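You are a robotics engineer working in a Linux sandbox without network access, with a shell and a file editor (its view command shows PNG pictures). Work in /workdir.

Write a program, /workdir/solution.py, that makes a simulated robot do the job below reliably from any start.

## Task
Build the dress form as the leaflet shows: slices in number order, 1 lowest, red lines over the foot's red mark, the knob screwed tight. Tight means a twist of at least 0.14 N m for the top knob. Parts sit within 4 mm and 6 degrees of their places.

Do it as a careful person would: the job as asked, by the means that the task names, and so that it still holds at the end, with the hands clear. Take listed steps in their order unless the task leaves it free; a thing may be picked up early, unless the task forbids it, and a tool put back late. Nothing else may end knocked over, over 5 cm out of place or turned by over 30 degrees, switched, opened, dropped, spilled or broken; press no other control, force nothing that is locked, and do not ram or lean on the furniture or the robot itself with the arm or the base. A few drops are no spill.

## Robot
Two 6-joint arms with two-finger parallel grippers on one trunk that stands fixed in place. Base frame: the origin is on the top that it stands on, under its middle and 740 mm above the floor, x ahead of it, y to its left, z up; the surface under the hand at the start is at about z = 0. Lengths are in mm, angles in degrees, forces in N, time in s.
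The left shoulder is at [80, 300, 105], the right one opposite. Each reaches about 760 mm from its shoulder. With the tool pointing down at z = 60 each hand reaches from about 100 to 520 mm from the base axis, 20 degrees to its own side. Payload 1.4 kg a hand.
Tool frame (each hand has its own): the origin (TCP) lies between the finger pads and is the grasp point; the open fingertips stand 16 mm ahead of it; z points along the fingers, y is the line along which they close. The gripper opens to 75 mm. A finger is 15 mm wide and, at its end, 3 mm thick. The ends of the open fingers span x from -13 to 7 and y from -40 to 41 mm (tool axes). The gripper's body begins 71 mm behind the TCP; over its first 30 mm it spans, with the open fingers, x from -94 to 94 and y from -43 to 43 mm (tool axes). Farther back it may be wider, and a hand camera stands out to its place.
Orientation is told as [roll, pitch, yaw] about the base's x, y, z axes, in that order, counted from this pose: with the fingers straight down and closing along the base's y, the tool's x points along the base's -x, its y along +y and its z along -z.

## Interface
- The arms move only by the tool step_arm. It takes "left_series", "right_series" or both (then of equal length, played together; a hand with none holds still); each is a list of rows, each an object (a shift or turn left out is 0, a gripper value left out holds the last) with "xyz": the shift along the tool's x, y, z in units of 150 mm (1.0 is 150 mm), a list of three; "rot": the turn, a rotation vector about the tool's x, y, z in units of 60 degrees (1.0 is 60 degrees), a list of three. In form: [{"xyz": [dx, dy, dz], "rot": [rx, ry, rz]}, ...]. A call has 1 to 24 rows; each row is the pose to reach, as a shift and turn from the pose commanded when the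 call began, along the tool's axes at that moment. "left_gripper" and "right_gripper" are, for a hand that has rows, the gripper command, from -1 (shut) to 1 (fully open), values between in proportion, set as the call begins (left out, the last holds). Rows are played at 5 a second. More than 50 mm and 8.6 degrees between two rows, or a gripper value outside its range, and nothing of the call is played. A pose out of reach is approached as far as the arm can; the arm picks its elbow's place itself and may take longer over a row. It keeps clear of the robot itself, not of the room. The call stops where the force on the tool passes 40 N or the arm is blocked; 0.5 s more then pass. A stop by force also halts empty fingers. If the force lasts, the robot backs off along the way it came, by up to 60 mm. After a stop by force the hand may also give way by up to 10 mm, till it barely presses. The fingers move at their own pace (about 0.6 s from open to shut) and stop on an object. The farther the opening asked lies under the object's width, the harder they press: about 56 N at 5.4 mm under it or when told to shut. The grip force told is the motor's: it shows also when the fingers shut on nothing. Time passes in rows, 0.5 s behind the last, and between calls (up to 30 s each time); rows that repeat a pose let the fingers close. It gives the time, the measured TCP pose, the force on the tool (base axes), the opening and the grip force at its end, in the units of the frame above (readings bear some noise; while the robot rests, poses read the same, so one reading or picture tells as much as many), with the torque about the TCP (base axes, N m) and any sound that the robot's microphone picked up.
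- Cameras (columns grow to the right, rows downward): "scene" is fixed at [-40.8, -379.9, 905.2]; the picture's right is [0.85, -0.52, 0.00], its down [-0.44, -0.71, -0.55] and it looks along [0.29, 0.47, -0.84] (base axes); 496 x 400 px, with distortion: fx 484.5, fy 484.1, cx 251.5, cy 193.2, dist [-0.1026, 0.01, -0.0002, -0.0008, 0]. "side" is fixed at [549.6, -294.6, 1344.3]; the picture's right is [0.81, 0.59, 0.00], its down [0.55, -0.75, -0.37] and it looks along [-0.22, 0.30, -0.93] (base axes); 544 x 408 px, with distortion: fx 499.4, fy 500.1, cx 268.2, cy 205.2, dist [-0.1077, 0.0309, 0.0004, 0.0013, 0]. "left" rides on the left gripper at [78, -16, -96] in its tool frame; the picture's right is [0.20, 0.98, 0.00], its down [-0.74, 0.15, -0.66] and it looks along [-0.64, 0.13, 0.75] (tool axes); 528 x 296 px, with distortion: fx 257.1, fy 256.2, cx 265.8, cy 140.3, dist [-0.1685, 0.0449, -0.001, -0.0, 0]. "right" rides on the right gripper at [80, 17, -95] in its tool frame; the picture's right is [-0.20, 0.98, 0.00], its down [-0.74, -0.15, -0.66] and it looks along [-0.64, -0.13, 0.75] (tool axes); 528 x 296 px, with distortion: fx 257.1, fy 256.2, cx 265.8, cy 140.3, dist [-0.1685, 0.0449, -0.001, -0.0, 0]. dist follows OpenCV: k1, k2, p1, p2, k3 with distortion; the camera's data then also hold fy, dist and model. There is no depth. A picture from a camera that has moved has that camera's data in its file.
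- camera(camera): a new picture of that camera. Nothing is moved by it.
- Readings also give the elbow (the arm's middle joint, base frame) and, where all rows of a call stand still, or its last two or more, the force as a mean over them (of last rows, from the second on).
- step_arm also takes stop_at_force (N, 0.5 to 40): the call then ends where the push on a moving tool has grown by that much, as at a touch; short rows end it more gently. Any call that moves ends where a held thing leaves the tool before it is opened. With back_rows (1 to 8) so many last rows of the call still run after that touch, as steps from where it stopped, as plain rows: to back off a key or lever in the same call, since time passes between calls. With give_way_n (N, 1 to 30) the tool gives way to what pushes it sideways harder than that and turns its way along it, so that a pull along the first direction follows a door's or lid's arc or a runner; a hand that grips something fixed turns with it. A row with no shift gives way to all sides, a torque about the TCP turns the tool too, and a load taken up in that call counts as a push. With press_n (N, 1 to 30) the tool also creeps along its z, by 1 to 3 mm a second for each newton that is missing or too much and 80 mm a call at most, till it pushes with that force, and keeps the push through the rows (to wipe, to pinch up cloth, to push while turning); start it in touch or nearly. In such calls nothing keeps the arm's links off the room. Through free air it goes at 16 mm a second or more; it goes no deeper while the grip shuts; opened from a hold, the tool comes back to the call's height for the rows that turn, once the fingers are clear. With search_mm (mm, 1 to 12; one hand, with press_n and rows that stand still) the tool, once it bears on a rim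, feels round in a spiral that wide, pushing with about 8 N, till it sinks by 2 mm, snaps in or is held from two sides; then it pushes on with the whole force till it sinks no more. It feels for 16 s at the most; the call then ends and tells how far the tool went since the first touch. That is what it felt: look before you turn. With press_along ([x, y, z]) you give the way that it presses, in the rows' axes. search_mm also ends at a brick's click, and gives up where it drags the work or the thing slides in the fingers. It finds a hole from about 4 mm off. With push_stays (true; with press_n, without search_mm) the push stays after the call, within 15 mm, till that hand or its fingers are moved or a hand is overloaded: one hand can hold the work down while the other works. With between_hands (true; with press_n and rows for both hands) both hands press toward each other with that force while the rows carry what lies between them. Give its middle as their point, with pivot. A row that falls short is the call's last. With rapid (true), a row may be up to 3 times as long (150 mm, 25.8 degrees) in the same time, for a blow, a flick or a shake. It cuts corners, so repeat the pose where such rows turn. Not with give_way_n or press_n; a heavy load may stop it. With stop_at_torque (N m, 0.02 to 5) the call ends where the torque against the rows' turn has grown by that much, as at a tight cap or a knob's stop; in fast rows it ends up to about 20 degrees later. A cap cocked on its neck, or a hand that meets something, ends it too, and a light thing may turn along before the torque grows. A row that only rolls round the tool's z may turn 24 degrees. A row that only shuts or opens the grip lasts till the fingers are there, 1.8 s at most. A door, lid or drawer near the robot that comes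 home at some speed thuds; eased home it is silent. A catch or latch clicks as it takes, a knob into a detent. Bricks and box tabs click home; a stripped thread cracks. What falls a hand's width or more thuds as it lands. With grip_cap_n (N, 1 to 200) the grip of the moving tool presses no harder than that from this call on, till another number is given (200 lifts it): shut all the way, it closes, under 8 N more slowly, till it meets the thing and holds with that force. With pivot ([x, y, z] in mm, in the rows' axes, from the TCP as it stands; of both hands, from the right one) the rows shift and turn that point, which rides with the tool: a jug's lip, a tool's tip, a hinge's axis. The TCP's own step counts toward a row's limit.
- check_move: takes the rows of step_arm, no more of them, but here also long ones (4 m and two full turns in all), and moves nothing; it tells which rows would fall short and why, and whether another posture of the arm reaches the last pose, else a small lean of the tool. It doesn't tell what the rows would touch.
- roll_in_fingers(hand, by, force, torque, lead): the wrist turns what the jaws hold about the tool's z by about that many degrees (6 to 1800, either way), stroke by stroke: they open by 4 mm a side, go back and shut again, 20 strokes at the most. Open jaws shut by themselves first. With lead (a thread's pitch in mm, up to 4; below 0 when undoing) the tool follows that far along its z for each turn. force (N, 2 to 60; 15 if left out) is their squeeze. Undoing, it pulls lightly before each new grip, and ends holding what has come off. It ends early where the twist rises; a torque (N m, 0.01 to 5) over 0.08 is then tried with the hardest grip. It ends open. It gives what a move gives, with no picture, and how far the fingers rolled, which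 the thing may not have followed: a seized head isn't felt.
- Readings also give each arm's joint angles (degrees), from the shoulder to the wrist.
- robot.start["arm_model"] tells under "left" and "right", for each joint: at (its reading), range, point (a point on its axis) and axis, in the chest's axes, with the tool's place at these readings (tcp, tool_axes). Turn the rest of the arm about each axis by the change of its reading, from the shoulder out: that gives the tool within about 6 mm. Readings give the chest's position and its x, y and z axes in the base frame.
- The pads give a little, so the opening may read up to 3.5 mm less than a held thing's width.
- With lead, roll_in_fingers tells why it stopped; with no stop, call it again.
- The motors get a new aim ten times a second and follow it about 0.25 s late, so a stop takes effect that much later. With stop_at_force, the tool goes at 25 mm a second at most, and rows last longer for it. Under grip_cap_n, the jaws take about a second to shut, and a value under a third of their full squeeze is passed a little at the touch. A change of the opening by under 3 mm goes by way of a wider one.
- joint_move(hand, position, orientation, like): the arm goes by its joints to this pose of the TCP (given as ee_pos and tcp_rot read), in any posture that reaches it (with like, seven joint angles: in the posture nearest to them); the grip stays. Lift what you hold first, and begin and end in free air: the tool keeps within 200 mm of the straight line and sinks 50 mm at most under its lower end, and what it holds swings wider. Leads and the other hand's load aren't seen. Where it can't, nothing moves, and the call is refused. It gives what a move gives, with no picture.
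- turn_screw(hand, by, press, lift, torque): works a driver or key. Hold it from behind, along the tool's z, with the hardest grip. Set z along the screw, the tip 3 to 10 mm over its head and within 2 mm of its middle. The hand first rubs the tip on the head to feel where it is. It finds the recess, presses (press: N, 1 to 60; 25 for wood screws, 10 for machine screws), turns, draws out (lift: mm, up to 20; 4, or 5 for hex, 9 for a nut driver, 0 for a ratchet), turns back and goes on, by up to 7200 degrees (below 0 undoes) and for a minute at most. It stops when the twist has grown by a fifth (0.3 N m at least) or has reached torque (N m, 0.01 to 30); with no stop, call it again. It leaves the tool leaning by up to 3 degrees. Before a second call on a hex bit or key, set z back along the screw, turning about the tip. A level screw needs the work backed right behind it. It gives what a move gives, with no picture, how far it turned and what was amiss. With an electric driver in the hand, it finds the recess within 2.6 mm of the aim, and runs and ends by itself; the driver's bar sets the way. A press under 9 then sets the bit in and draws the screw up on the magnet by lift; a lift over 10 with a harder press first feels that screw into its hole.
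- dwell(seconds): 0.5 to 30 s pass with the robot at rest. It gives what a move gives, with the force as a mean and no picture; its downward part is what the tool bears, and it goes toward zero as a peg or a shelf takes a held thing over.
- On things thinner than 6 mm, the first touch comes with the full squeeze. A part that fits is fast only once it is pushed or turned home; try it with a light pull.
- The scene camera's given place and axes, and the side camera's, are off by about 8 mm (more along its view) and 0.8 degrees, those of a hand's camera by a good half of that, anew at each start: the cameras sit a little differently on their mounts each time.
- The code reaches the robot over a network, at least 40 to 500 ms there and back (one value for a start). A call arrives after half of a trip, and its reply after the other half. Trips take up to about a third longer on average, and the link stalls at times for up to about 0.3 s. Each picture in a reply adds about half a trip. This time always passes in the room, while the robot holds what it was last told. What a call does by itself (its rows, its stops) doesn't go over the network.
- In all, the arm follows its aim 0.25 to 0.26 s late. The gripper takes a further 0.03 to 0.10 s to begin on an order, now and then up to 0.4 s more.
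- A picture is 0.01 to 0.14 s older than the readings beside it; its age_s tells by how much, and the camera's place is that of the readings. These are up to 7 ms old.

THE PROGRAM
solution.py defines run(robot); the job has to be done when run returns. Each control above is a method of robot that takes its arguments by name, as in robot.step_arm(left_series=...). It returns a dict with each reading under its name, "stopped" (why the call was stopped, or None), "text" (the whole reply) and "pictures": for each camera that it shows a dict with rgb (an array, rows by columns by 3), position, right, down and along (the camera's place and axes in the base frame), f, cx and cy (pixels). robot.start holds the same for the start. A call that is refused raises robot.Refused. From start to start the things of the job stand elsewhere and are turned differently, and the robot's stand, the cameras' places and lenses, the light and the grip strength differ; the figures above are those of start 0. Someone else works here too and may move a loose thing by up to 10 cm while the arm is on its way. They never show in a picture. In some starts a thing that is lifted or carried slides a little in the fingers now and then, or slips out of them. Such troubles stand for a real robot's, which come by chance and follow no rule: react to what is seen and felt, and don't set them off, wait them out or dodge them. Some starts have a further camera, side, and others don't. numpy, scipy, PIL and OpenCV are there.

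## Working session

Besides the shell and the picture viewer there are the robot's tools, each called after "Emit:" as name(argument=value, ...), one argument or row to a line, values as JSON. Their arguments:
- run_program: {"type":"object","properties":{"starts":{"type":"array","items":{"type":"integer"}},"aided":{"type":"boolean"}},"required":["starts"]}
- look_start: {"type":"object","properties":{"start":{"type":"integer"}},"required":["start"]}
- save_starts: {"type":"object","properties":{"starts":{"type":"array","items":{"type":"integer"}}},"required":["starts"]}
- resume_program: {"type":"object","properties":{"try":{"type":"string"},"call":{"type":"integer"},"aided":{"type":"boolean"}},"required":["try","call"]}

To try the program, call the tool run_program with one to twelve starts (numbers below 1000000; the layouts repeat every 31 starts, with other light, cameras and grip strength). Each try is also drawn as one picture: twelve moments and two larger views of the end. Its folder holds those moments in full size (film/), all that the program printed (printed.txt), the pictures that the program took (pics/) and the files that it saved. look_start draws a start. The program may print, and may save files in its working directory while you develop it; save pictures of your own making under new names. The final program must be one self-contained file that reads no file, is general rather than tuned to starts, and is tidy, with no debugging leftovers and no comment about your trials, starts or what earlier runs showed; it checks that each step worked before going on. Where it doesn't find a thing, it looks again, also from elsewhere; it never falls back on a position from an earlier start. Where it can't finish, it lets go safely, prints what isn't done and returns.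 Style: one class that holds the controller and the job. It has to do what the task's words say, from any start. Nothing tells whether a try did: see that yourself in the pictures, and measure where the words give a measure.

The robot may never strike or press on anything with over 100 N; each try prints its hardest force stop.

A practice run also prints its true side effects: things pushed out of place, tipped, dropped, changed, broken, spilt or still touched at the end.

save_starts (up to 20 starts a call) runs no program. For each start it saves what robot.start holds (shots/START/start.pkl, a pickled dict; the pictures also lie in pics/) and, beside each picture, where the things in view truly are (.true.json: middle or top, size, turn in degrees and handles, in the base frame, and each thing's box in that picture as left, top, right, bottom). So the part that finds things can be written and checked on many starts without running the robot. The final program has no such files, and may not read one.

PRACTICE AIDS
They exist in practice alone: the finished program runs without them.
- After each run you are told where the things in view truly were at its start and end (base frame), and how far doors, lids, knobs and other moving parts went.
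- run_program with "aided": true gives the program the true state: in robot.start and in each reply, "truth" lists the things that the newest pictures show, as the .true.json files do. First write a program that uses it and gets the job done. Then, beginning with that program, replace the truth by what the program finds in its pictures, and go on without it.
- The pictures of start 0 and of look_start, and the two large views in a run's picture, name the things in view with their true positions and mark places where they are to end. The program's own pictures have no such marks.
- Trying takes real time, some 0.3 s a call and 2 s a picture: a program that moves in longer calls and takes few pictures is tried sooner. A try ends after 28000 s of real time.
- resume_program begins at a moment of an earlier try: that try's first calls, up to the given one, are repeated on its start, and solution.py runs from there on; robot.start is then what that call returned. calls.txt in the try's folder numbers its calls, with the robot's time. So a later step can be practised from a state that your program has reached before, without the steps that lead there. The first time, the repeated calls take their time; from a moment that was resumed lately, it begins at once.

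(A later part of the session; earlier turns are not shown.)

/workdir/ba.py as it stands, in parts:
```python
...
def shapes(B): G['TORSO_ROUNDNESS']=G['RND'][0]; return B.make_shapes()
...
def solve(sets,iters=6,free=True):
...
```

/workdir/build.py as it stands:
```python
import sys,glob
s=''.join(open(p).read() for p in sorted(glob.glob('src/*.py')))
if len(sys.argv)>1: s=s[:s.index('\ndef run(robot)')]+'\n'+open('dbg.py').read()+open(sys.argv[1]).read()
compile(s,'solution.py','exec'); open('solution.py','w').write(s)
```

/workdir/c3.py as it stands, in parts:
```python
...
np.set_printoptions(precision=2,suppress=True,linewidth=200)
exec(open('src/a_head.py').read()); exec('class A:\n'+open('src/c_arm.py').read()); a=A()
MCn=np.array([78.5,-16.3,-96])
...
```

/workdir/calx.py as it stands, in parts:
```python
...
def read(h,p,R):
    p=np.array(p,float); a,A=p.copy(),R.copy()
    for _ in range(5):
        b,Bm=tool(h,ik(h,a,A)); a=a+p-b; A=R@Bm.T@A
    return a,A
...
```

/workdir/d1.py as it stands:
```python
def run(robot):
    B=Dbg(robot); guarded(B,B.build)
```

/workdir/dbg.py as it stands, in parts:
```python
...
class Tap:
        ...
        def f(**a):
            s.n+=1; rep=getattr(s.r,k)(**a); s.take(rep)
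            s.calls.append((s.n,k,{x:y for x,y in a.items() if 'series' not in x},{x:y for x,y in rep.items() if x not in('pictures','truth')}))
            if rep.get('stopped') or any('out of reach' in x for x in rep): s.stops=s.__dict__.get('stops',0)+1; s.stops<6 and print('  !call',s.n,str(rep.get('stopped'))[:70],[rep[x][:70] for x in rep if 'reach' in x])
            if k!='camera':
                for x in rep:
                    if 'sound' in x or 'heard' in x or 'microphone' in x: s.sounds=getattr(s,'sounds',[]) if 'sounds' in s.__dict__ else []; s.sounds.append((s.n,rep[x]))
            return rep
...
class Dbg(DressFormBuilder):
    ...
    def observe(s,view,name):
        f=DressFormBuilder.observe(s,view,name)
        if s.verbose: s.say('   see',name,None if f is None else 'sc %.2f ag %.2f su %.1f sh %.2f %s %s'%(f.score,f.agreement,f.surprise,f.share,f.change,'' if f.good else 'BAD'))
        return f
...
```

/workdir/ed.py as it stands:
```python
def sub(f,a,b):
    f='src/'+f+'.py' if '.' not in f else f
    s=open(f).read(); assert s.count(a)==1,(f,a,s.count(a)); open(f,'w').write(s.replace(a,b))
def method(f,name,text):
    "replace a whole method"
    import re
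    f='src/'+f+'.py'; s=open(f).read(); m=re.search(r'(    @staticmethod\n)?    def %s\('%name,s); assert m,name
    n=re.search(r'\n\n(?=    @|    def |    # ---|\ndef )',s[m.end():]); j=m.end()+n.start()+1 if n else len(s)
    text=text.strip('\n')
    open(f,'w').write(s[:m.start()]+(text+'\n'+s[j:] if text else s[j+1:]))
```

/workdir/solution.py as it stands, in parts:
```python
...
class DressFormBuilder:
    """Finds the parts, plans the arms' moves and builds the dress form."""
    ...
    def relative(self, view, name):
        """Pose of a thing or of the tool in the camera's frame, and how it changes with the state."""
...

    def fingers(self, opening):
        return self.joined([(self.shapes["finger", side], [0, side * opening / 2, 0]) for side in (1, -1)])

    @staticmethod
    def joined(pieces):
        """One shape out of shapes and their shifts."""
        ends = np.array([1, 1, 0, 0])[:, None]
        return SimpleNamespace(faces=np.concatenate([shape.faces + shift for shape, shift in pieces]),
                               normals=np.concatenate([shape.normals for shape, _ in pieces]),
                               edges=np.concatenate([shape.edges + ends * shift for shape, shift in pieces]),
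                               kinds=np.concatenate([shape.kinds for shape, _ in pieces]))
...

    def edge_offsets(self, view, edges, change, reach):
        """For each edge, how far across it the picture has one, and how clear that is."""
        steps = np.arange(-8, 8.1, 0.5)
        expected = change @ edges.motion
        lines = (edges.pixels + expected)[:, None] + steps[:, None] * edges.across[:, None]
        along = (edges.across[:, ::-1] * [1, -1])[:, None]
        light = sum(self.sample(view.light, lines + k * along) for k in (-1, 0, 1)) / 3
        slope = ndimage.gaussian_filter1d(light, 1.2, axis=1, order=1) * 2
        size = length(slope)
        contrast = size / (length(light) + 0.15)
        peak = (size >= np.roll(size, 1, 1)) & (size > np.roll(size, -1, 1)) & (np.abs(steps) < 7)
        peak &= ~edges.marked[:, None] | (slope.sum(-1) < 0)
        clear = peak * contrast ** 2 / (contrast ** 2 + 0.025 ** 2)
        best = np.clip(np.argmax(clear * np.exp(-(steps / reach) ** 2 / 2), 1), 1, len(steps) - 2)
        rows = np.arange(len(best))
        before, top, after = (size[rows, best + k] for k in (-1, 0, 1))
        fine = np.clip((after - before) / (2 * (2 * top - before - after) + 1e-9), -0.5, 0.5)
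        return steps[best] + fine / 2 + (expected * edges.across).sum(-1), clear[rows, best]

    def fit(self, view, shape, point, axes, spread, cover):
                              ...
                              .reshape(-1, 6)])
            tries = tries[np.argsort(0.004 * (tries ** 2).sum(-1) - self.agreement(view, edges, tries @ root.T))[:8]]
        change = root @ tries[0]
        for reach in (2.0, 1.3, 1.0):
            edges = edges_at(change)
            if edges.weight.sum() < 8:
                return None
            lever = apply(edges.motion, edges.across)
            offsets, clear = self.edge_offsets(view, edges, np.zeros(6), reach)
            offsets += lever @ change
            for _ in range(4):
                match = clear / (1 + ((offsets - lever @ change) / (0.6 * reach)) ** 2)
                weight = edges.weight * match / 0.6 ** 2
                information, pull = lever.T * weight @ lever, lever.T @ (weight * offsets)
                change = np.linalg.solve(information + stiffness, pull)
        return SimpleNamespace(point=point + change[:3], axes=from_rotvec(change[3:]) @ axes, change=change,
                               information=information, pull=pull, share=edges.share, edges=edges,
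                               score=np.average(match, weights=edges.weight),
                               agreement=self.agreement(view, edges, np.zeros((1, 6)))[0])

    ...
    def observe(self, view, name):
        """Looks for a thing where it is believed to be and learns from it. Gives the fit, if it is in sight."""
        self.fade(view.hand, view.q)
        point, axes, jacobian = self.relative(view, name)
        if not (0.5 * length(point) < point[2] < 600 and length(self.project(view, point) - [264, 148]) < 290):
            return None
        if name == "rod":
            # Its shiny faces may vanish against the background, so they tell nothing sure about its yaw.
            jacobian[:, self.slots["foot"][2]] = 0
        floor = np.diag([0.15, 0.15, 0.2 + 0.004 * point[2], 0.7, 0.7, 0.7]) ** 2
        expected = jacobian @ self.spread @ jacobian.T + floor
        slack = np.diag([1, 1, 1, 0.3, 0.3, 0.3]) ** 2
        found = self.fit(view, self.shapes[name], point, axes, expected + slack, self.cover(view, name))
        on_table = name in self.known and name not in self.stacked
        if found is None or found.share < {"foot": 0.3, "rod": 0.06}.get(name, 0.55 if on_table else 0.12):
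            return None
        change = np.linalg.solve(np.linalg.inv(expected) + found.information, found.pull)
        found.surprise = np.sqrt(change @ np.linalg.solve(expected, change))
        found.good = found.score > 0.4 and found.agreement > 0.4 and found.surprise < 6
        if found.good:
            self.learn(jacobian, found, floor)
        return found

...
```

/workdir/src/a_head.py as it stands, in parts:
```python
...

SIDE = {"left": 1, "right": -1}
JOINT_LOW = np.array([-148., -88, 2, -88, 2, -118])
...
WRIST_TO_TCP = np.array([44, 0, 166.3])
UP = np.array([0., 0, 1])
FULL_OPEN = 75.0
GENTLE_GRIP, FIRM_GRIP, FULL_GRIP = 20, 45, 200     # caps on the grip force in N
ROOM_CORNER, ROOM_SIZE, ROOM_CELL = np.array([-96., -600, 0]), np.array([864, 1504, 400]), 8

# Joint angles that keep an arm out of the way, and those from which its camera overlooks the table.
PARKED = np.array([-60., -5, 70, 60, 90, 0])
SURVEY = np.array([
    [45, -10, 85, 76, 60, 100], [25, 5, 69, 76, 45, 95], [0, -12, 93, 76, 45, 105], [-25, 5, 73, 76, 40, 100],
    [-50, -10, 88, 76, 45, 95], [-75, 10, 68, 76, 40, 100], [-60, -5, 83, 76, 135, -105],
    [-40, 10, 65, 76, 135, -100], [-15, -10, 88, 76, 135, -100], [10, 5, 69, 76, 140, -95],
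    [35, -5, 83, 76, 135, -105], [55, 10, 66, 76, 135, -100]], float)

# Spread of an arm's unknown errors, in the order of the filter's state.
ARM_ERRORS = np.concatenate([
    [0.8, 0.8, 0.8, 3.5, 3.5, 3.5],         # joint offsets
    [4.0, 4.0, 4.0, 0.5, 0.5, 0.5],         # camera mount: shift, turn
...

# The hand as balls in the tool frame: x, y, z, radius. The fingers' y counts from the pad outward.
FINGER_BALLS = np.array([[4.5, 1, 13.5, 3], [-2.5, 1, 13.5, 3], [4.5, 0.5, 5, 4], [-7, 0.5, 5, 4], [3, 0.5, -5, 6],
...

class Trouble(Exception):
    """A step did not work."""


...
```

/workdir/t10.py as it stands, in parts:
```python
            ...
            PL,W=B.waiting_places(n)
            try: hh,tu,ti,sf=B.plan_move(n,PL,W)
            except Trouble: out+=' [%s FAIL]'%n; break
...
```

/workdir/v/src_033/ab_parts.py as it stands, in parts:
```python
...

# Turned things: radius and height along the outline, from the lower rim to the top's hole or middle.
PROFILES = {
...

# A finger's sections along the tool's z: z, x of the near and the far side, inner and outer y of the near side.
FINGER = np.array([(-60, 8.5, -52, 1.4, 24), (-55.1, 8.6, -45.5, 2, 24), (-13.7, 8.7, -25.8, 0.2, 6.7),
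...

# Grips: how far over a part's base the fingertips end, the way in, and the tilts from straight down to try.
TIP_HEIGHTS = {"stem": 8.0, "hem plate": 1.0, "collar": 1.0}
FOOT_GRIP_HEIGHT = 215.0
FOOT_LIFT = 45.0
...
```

```bash
cd /workdir; cat > /tmp/e6.py <<'EOF'
from ed import *
h=open('src/a_head.py').read(); p=open('src/ab_parts.py').read()
helpers=h[h.index('class Trouble'):].rstrip('\n')+'\n'
head=h[:h.index('SIDE = {')]
arm=h[h.index('# Joint angles that keep'):h.index('class Trouble')].rstrip('\n')+'\n'
parts=p[p.index('# Turned things'):p.index("# A finger's sections")]
finger=p[p.index("# A finger's sections"):p.index('# Grips: how far')]
new=head+'''UP = np.array([0., 0, 1])
ROOM_CORNER, ROOM_SIZE, ROOM_CELL = np.array([-96., -600, 0]), np.array([864, 1504, 400]), 8

# ---------------------------------------------------------------- the robot

SIDE = {"left": 1, "right": -1}
JOINT_LOW = np.array([-148., -88, 2, -88, 2, -118])
JOINT_HIGH = np.array([173., 118, 175, 88, 178, 118])
JOINT_LEVERS = np.array([7, 8, 6, 4, 3.5, 2.2])  # rough mm of motion a degree
MOST_ASTRAY = 56.0  # a tool farther than this from its command counts as blocked
FINGERS_DOWN = np.diag([-1., 1, -1])
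WRIST_TO_TCP = np.array([44, 0, 166.3])
FULL_OPEN = 75.0
GENTLE_GRIP, FIRM_GRIP, FULL_GRIP = 20, 45, 200  # caps on the grip force in N

'''+arm.replace('# The hand as balls',finger+'# The hand as balls')+'''
# ---------------------------------------------------------------- the parts

SLICES = [f"slice {number}" for number in range(1, 10)]
PARTS = ["stem", "hem plate"] + SLICES + ["neck", "collar", "knob"]
THINGS = ["foot"] + PARTS
TAPERED = SLICES[7:]  # their sides slope, so the pads can ride up on them
REVERSIBLE = ["stem", "hem plate", "neck", "collar"]  # both their ends are alike

'''+parts+'''# ---------------------------------------------------------------- the handling

TIP_HEIGHTS = {"stem": 8.0, "hem plate": 1.0, "collar": 1.0}  # of the fingertips over a part's base, if not 2
APPROACH = 60.0  # the straight way in to a part, and up from it
TABLE_TILTS = np.array([-28., -18, -9, 0, 10, 20, 28, 35, 42])  # from straight down
ROD_TILTS = np.array([32., 35, 38, 41, 44])  # the arm reaches the rod's top only with a tilted hand
ROD_TRIES = [(0, 0, 0), (0, 0, 0), (-2, 0, 0), (2, 0, 0), (0, 2, 0), (0, -2, 0), (-4, 0, 0), (4, 0, 0)]

# The foot is turned and shifted by its rod.
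ROD_GRIP_HEIGHT = 215.0
ROD_OPENING = 48.0
ROD_APPROACH = 32.0
FOOT_LIFT = 45.0

KNOB_STARTED = 8.5  # gap to the collar under which the stud is in the knob's hole
KNOB_STEP = 7.0
KNOB_TWIST = 0.2  # N m beyond the idle reading, well over the 0.14 that count as tight
'''
open('src/a_head.py','w').write(new); open('src/ab_parts.py','w').write('\n\n'+helpers)
sub('f_plan','FOOT_GRIP_HEIGHT','ROD_GRIP_HEIGHT')
method('d_see','joined','')
method('d_see','fingers','''
    def fingers(self, opening):
        """Both fingers as one shape."""
        pair = [(self.shapes["finger", side], np.array([0, side * opening / 2, 0])) for side in (1, -1)]
        ends = np.array([1, 1, 0, 0])[:, None]
        return SimpleNamespace(faces=np.concatenate([shape.faces + shift for shape, shift in pair]),
                               normals=np.concatenate([shape.normals for shape, _ in pair]),
                               edges=np.concatenate([shape.edges + ends * shift for shape, shift in pair]),
                               kinds=np.concatenate([shape.kinds for shape, _ in pair]))
''')
sub('d_see','def edge_offsets(self, view, edges, change, reach):','def edge_offsets(self, view, edges, reach):')
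sub('d_see','''        expected = change @ edges.motion
        lines = (edges.pixels + expected)[:, None] +''','''        lines = edges.pixels[:, None] +''')
sub('d_see',' + (expected * edges.across).sum(-1), clear',', clear')
sub('d_see','self.edge_offsets(view, edges, np.zeros(6), reach)','self.edge_offsets(view, edges, reach)')
sub('d_see','''@ axes, change=change,
                               information=information, pull=pull, share=edges.share, edges=edges,
''','''@ axes,
                               information=information, pull=pull, share=edges.share,
''')
sub('e_find','''        found.surprise = np.sqrt(change @ np.linalg.solve(expected, change))
        found.good = found.score > 0.4 and found.agreement > 0.4 and found.surprise < 6
''','''        surprise = np.sqrt(change @ np.linalg.solve(expected, change))
        found.good = found.score > 0.4 and found.agreement > 0.4 and surprise < 6
''')
sub('dbg.py',"""'sc %.2f ag %.2f su %.1f sh %.2f %s %s'%(f.score,f.agreement,f.surprise,f.share,f.change,'' if f.good else 'BAD')""","""'sc %.2f ag %.2f sh %.2f %s %s'%(f.score,f.agreement,f.share,f.point-p0,'' if f.good else 'BAD')""")
sub('dbg.py',"        f=DressFormBuilder.observe(s,view,name)\n","        p0=s.relative(view,name)[0] if s.verbose else 0; f=DressFormBuilder.observe(s,view,name)\n")
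EOF
python3 /tmp/e6.py; python3 build.py; sed -n 1,215p solution.py | cut -c1-125 | grep -v "^    \[\[\|^      (" ; awk 'length>120{print FILENAME": "FNR": "length}' solution.py; wc solution.py; grep -n -B2 -A1 "^    # ----" solution.py | head -40
```

```text
"""Builds the dress form: stem, hem plate, slices 1 to 9, neck and collar go on the rod, then the knob.

Lengths are in mm and angles in degrees. The arms' readings are some millimetres and degrees off, so
a Kalman filter learns each arm's errors, together with the places of the parts, from the edges that
the hand cameras see. All planning is done in that corrected frame.
"""
import contextlib
import itertools
from types import SimpleNamespace

import cv2
import numpy as np
from scipy import ndimage
from scipy.spatial import cKDTree
from scipy.spatial.transform import Rotation

UP = np.array([0., 0, 1])
ROOM_CORNER, ROOM_SIZE, ROOM_CELL = np.array([-96., -600, 0]), np.array([864, 1504, 400]), 8

# ---------------------------------------------------------------- the robot

SIDE = {"left": 1, "right": -1}
JOINT_LOW = np.array([-148., -88, 2, -88, 2, -118])
JOINT_HIGH = np.array([173., 118, 175, 88, 178, 118])
JOINT_LEVERS = np.array([7, 8, 6, 4, 3.5, 2.2])  # rough mm of motion a degree
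MOST_ASTRAY = 56.0  # a tool farther than this from its command counts as blocked
FINGERS_DOWN = np.diag([-1., 1, -1])
WRIST_TO_TCP = np.array([44, 0, 166.3])
FULL_OPEN = 75.0
GENTLE_GRIP, FIRM_GRIP, FULL_GRIP = 20, 45, 200  # caps on the grip force in N

# Joint angles that keep an arm out of the way, and those from which its camera overlooks the table.
PARKED = np.array([-60., -5, 70, 60, 90, 0])
SURVEY = np.array([
    [45, -10, 85, 76, 60, 100], [25, 5, 69, 76, 45, 95], [0, -12, 93, 76, 45, 105], [-25, 5, 73, 76, 40, 100],
    [-50, -10, 88, 76, 45, 95], [-75, 10, 68, 76, 40, 100], [-60, -5, 83, 76, 135, -105],
    [-40, 10, 65, 76, 135, -100], [-15, -10, 88, 76, 135, -100], [10, 5, 69, 76, 140, -95],
    [35, -5, 83, 76, 135, -105], [55, 10, 66, 76, 135, -100]], float)

# Spread of an arm's unknown errors, in the order of the filter's state.
ARM_ERRORS = np.concatenate([
    [0.8, 0.8, 0.8, 3.5, 3.5, 3.5],         # joint offsets
    [4.0, 4.0, 4.0, 0.5, 0.5, 0.5],         # camera mount: shift, turn
    [5.0, 5.0, 5.0, 0.7, 1.0, 0.01],        # arm base: shift, turn
    [0.01, 0.1, 0.1, 1.0, 1.0, 1.0],        # sag per N m of gravity load
    [0.12, 0.05, 0.05, 0.05, 0.05, 0.1],    # play, to the side of the last motion
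    [0.01, 0.05, 0.05, 0.15, 0.15, 0.15],   # play, to the side of the gravity load
    [0.06, 0.05, 0.05, 0.1, 0.1, 0.1],      # what is left over, which holds only near one posture
])

# A finger's sections along the tool's z: z, x of the near and the far side, inner and outer y of the near side.
FINGER = np.array([(-60, 8.5, -52, 1.4, 24), (-55.1, 8.6, -45.5, 2, 24), (-13.7, 8.7, -25.8, 0.2, 6.7),
                   (14.1, 7.6, -5.3, -0.1, 2.3)])

# The hand as balls in the tool frame: x, y, z, radius. The fingers' y counts from the pad outward.
FINGER_BALLS = np.array([[4.5, 1, 13.5, 3], [-2.5, 1, 13.5, 3], [4.5, 0.5, 5, 4], [-7, 0.5, 5, 4], [3, 0.5, -5, 6],
                         [-13, 0.5, -5, 6], [0, 1.5, -18, 9], [-19, 1.5, -18, 9], [-3, 5, -36, 13], [-25, 5, -36, 13],
                         [-5, 10, -56, 16], [-32, 10, -56, 16], [-58, 10, -64, 14]])
BODY_BALLS = np.array([[x, y, -78, 19] for x in (-7, -36, -65) for y in (-30, 0, 30)]
                      + [[-84, 0, -92, 19]] + [[-44, 0, z, 35] for z in (-110, -140, -170, -200)], float)
CAMERA_BALLS = np.array([[5, -6, -121, 11], [25, -9, -120, 11], [45, -12, -119, 11], [65, -15, -117, 11],
                         [91, -18, -110, 20]], float)

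# The arms' bases with their plates, and the camera pole, as upright cylinders: x, y, radius, height.
BASE_POSTS = [(60, y + shift, radius, height) for y in (300, -300)
              for shift, radius, height in ((0, 67, 118), (-68, 55, 48), (68, 55, 48))]
ROBOT_POSTS = BASE_POSTS + [(0, 0, 52, 50), (0, 0, 44, 68), (0, 0, 32, 125), (-3, 0, 26, 1000)]

# ---------------------------------------------------------------- the parts

SLICES = [f"slice {number}" for number in range(1, 10)]
PARTS = ["stem", "hem plate"] + SLICES + ["neck", "collar", "knob"]
THINGS = ["foot"] + PARTS
TAPERED = SLICES[7:]  # their sides slope, so the pads can ride up on them
REVERSIBLE = ["stem", "hem plate", "neck", "collar"]  # both their ends are alike

# Turned things: radius and height along the outline, from the lower rim to the top's hole or middle.
PROFILES = {
    "foot": [(52, 0), (53.3, 8), (52.7, 12.2), (19.8, 13), (17, 20), (0.1, 20)],
    "stem": [(16, 0), (16, 4), (11.7, 9.2), (13, 15.8), (11.8, 24.9), (15.6, 25.9), (16, 32), (5.8, 32)],
    "hem plate": [(26.5, 0), (26.6, 9), (5.9, 9)],
    "neck": [(12.9, 0), (13.1, 18), (5.8, 18)],
    "collar": [(14.6, 0), (14.7, 9), (6, 9)],
    "knob": [(11.5, 0), (12.7, 17.5), (11, 20.4), (3.7, 25.9), (0.1, 27)],
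}
# The rod: half width and height of its square shaft and lead-in, then radius and height of its round stud.
SHAFT = [(4, 20), (4, 234), (2.5, 240)]
STUD = [(2.5, 240.5), (2.5, 249.7)]
ROD_TOP = 250.0
FOOT_MARK = [(-9.7, -27.6, 13.3), (9.7, -27.6, 13.3), (0, -51.2, 13.3)]

# The torso at every half slice, from below: half length, depth to the red line's side, depth behind.
TORSO = np.array([
    (40.9, 25.4, 27.5), (42.5, 26.7, 28.8), (43.1, 27.1, 29.7), (42.2, 27.1, 28.6), (41.2, 26.5, 28.4),
    (38.3, 25.2, 25.5), (35.1, 24.0, 23.1), (31.7, 21.8, 20.8), (29.5, 20.8, 19.7), (30.3, 21.5, 19.7),
    (31.4, 23.0, 20.7), (33.2, 26.7, 22.0), (35.5, 30.0, 22.6), (37.1, 29.0, 23.4), (38.5, 28.0, 24.3),
    (41.5, 24.2, 23.2), (43.6, 20.3, 22.3), (38.3, 17.6, 19.6), (25.2, 15.6, 16.9)])
TORSO_ROUNDNESS = 2.4
SLICE_HEIGHT = 17.0
SLICE_HOLE = 4.3

# The pen strokes of the numbers 1 to 9, which stand on both ends of a slice's top.
NUMBERS = [
]

# ---------------------------------------------------------------- the handling

TIP_HEIGHTS = {"stem": 8.0, "hem plate": 1.0, "collar": 1.0}  # of the fingertips over a part's base, if not 2
APPROACH = 60.0  # the straight way in to a part, and up from it
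TABLE_TILTS = np.array([-28., -18, -9, 0, 10, 20, 28, 35, 42])  # from straight down
ROD_TILTS = np.array([32., 35, 38, 41, 44])  # the arm reaches the rod's top only with a tilted hand
ROD_TRIES = [(0, 0, 0), (0, 0, 0), (-2, 0, 0), (2, 0, 0), (0, 2, 0), (0, -2, 0), (-4, 0, 0), (4, 0, 0)]

# The foot is turned and shifted by its rod.
ROD_GRIP_HEIGHT = 215.0
ROD_OPENING = 48.0
ROD_APPROACH = 32.0
FOOT_LIFT = 45.0

KNOB_STARTED = 8.5  # gap to the collar under which the stud is in the knob's hole
KNOB_STEP = 7.0
KNOB_TWIST = 0.2  # N m beyond the idle reading, well over the 0.14 that count as tight


class Trouble(Exception):
    """A step did not work."""


def rot(axis, angle):
    """Rotation matrices about x, y or z (axis 0, 1 or 2) for an array of angles."""
    angle = np.radians(angle)
    i, j = (axis + 1) % 3, (axis + 2) % 3
    matrix = np.zeros(np.shape(angle) + (3, 3))
    matrix[..., axis, axis] = 1
    matrix[..., i, i] = matrix[..., j, j] = np.cos(angle)
    matrix[..., j, i] = np.sin(angle)
    matrix[..., i, j] = -np.sin(angle)
    return matrix


def from_rotvec(vector):
    return Rotation.from_rotvec(vector, degrees=True).as_matrix()


def to_rotvec(matrix):
    return Rotation.from_matrix(matrix).as_rotvec(degrees=True)


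def apply(matrix, vector):
    return (matrix @ np.asarray(vector, float)[..., None])[..., 0]


def inverse(matrix):
    return np.swapaxes(matrix, -1, -2)


def wrap(angle):
    return (angle + 180) % 360 - 180


def length(vector):
    return np.linalg.norm(vector, axis=-1)


def unit(vector):
    return vector / (length(vector)[..., None] + 1e-12)


def bearing(vector):
    return np.degrees(np.arctan2(vector[..., 1], vector[..., 0]))


def post_gaps(points, posts):
    """The level distance of each point from each upright cylinder."""
    return length(points[..., None, :2] - posts[:, :2]) - posts[:, 2]


def hand_axes(heading, tilt):
    """Tool axes with a level closing line and the fingers tilted from straight down toward the heading."""
    return rot(2, heading) @ rot(1, -np.asarray(tilt)) @ FINGERS_DOWN


class DressFormBuilder:
    """Finds the parts, plans the arms' moves and builds the dress form."""

    def __init__(self, robot):
        self.robot = robot
        self.reading = dict(robot.start)
        self.random = np.random.default_rng(0)
        self.way = {hand: np.zeros(6) for hand in SIDE}
        self.aim = {hand: self.joints(hand) for hand in SIDE}
        self.aim_lost = set()
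        self.snags = {hand: [] for hand in SIDE}
        self.shapes = self.make_shapes()
        self.patterns = self.make_patterns()
        self.held = {hand: None for hand in SIDE}
        self.stacked = []
        self.known = set()
        self.first_scores = {}
        self.builder = self.table = self.room = self.first_places = None
  2061  13635 114714 solution.py
216-        self.start_filter()
217-
218:    # ---------------------------------------------------------------- shapes
219-
--
322-        return np.array(patterns), np.array(weights)
323-
324:    # ---------------------------------------------------------------- kinematics
325-
--
411-        return self.reading[hand + "_grip_width"]
412-
413:    # ---------------------------------------------------------------- clearance and routes
414-
--
510-        return None
511-
512:    # ---------------------------------------------------------------- moving
513-
--
642-        return "left" if hand == "right" else "right"
643-
644:    # ---------------------------------------------------------------- the filter
645-
--
733-        self.spread = (self.spread + self.spread.T) / 2
734-
735:    # ---------------------------------------------------------------- pictures
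736-
--
880-                               agreement=self.agreement(view, edges, np.zeros((1, 6)))[0])
881-
882:    # ---------------------------------------------------------------- finding things
883-
--
1239-        return sum(self.shapes[part].height for part in ["foot"] + below)
1240-
1241:    # ---------------------------------------------------------------- planning
1242-
--
```

```bash
cd /workdir; rm -rf v/src_034; cp -r src v/src_034; python3 build.py d1.py; python3 t10.py 17
```

```text
Traceback (most recent call last):
  File "/workdir/t10.py", line 31, in <module>
    room=B.pick_margin(hh,n,PL,tu,ti,sf); k=np.argmax(W+np.minimum(room,10)-40*(room<2)); pl=PL[k]; B.dev_room=min(room[k],B.pick_margin(hh,n,B.state[B.slots[n]],tu,ti,sf))
TypeError: DressFormBuilder.pick_margin() takes 6 positional arguments but 7 were given
```

```bash
cd /workdir; sed -i 's/try: hh,tu,ti,sf=B.plan_move(n,PL,W)/try: rm,hh,tu,ti=B.plan_move(n,PL,W); sf=0/; s/,tu,ti,sf)/,tu,ti)/g' t10.py; python3 t10.py 17; tail -3 solution.py
```

```text
17 l r 383 moved 0 turned 30  [l 0 30] arc 13 35 32 R> 35 35 R> 35 L> 35 35 R> 35 R> 35 R> 35 R/210(-8)> 35 32 R> 41 32 35s
    finally: B.done()
def run(robot):
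    B=Dbg(robot); guarded(B,B.build)
```

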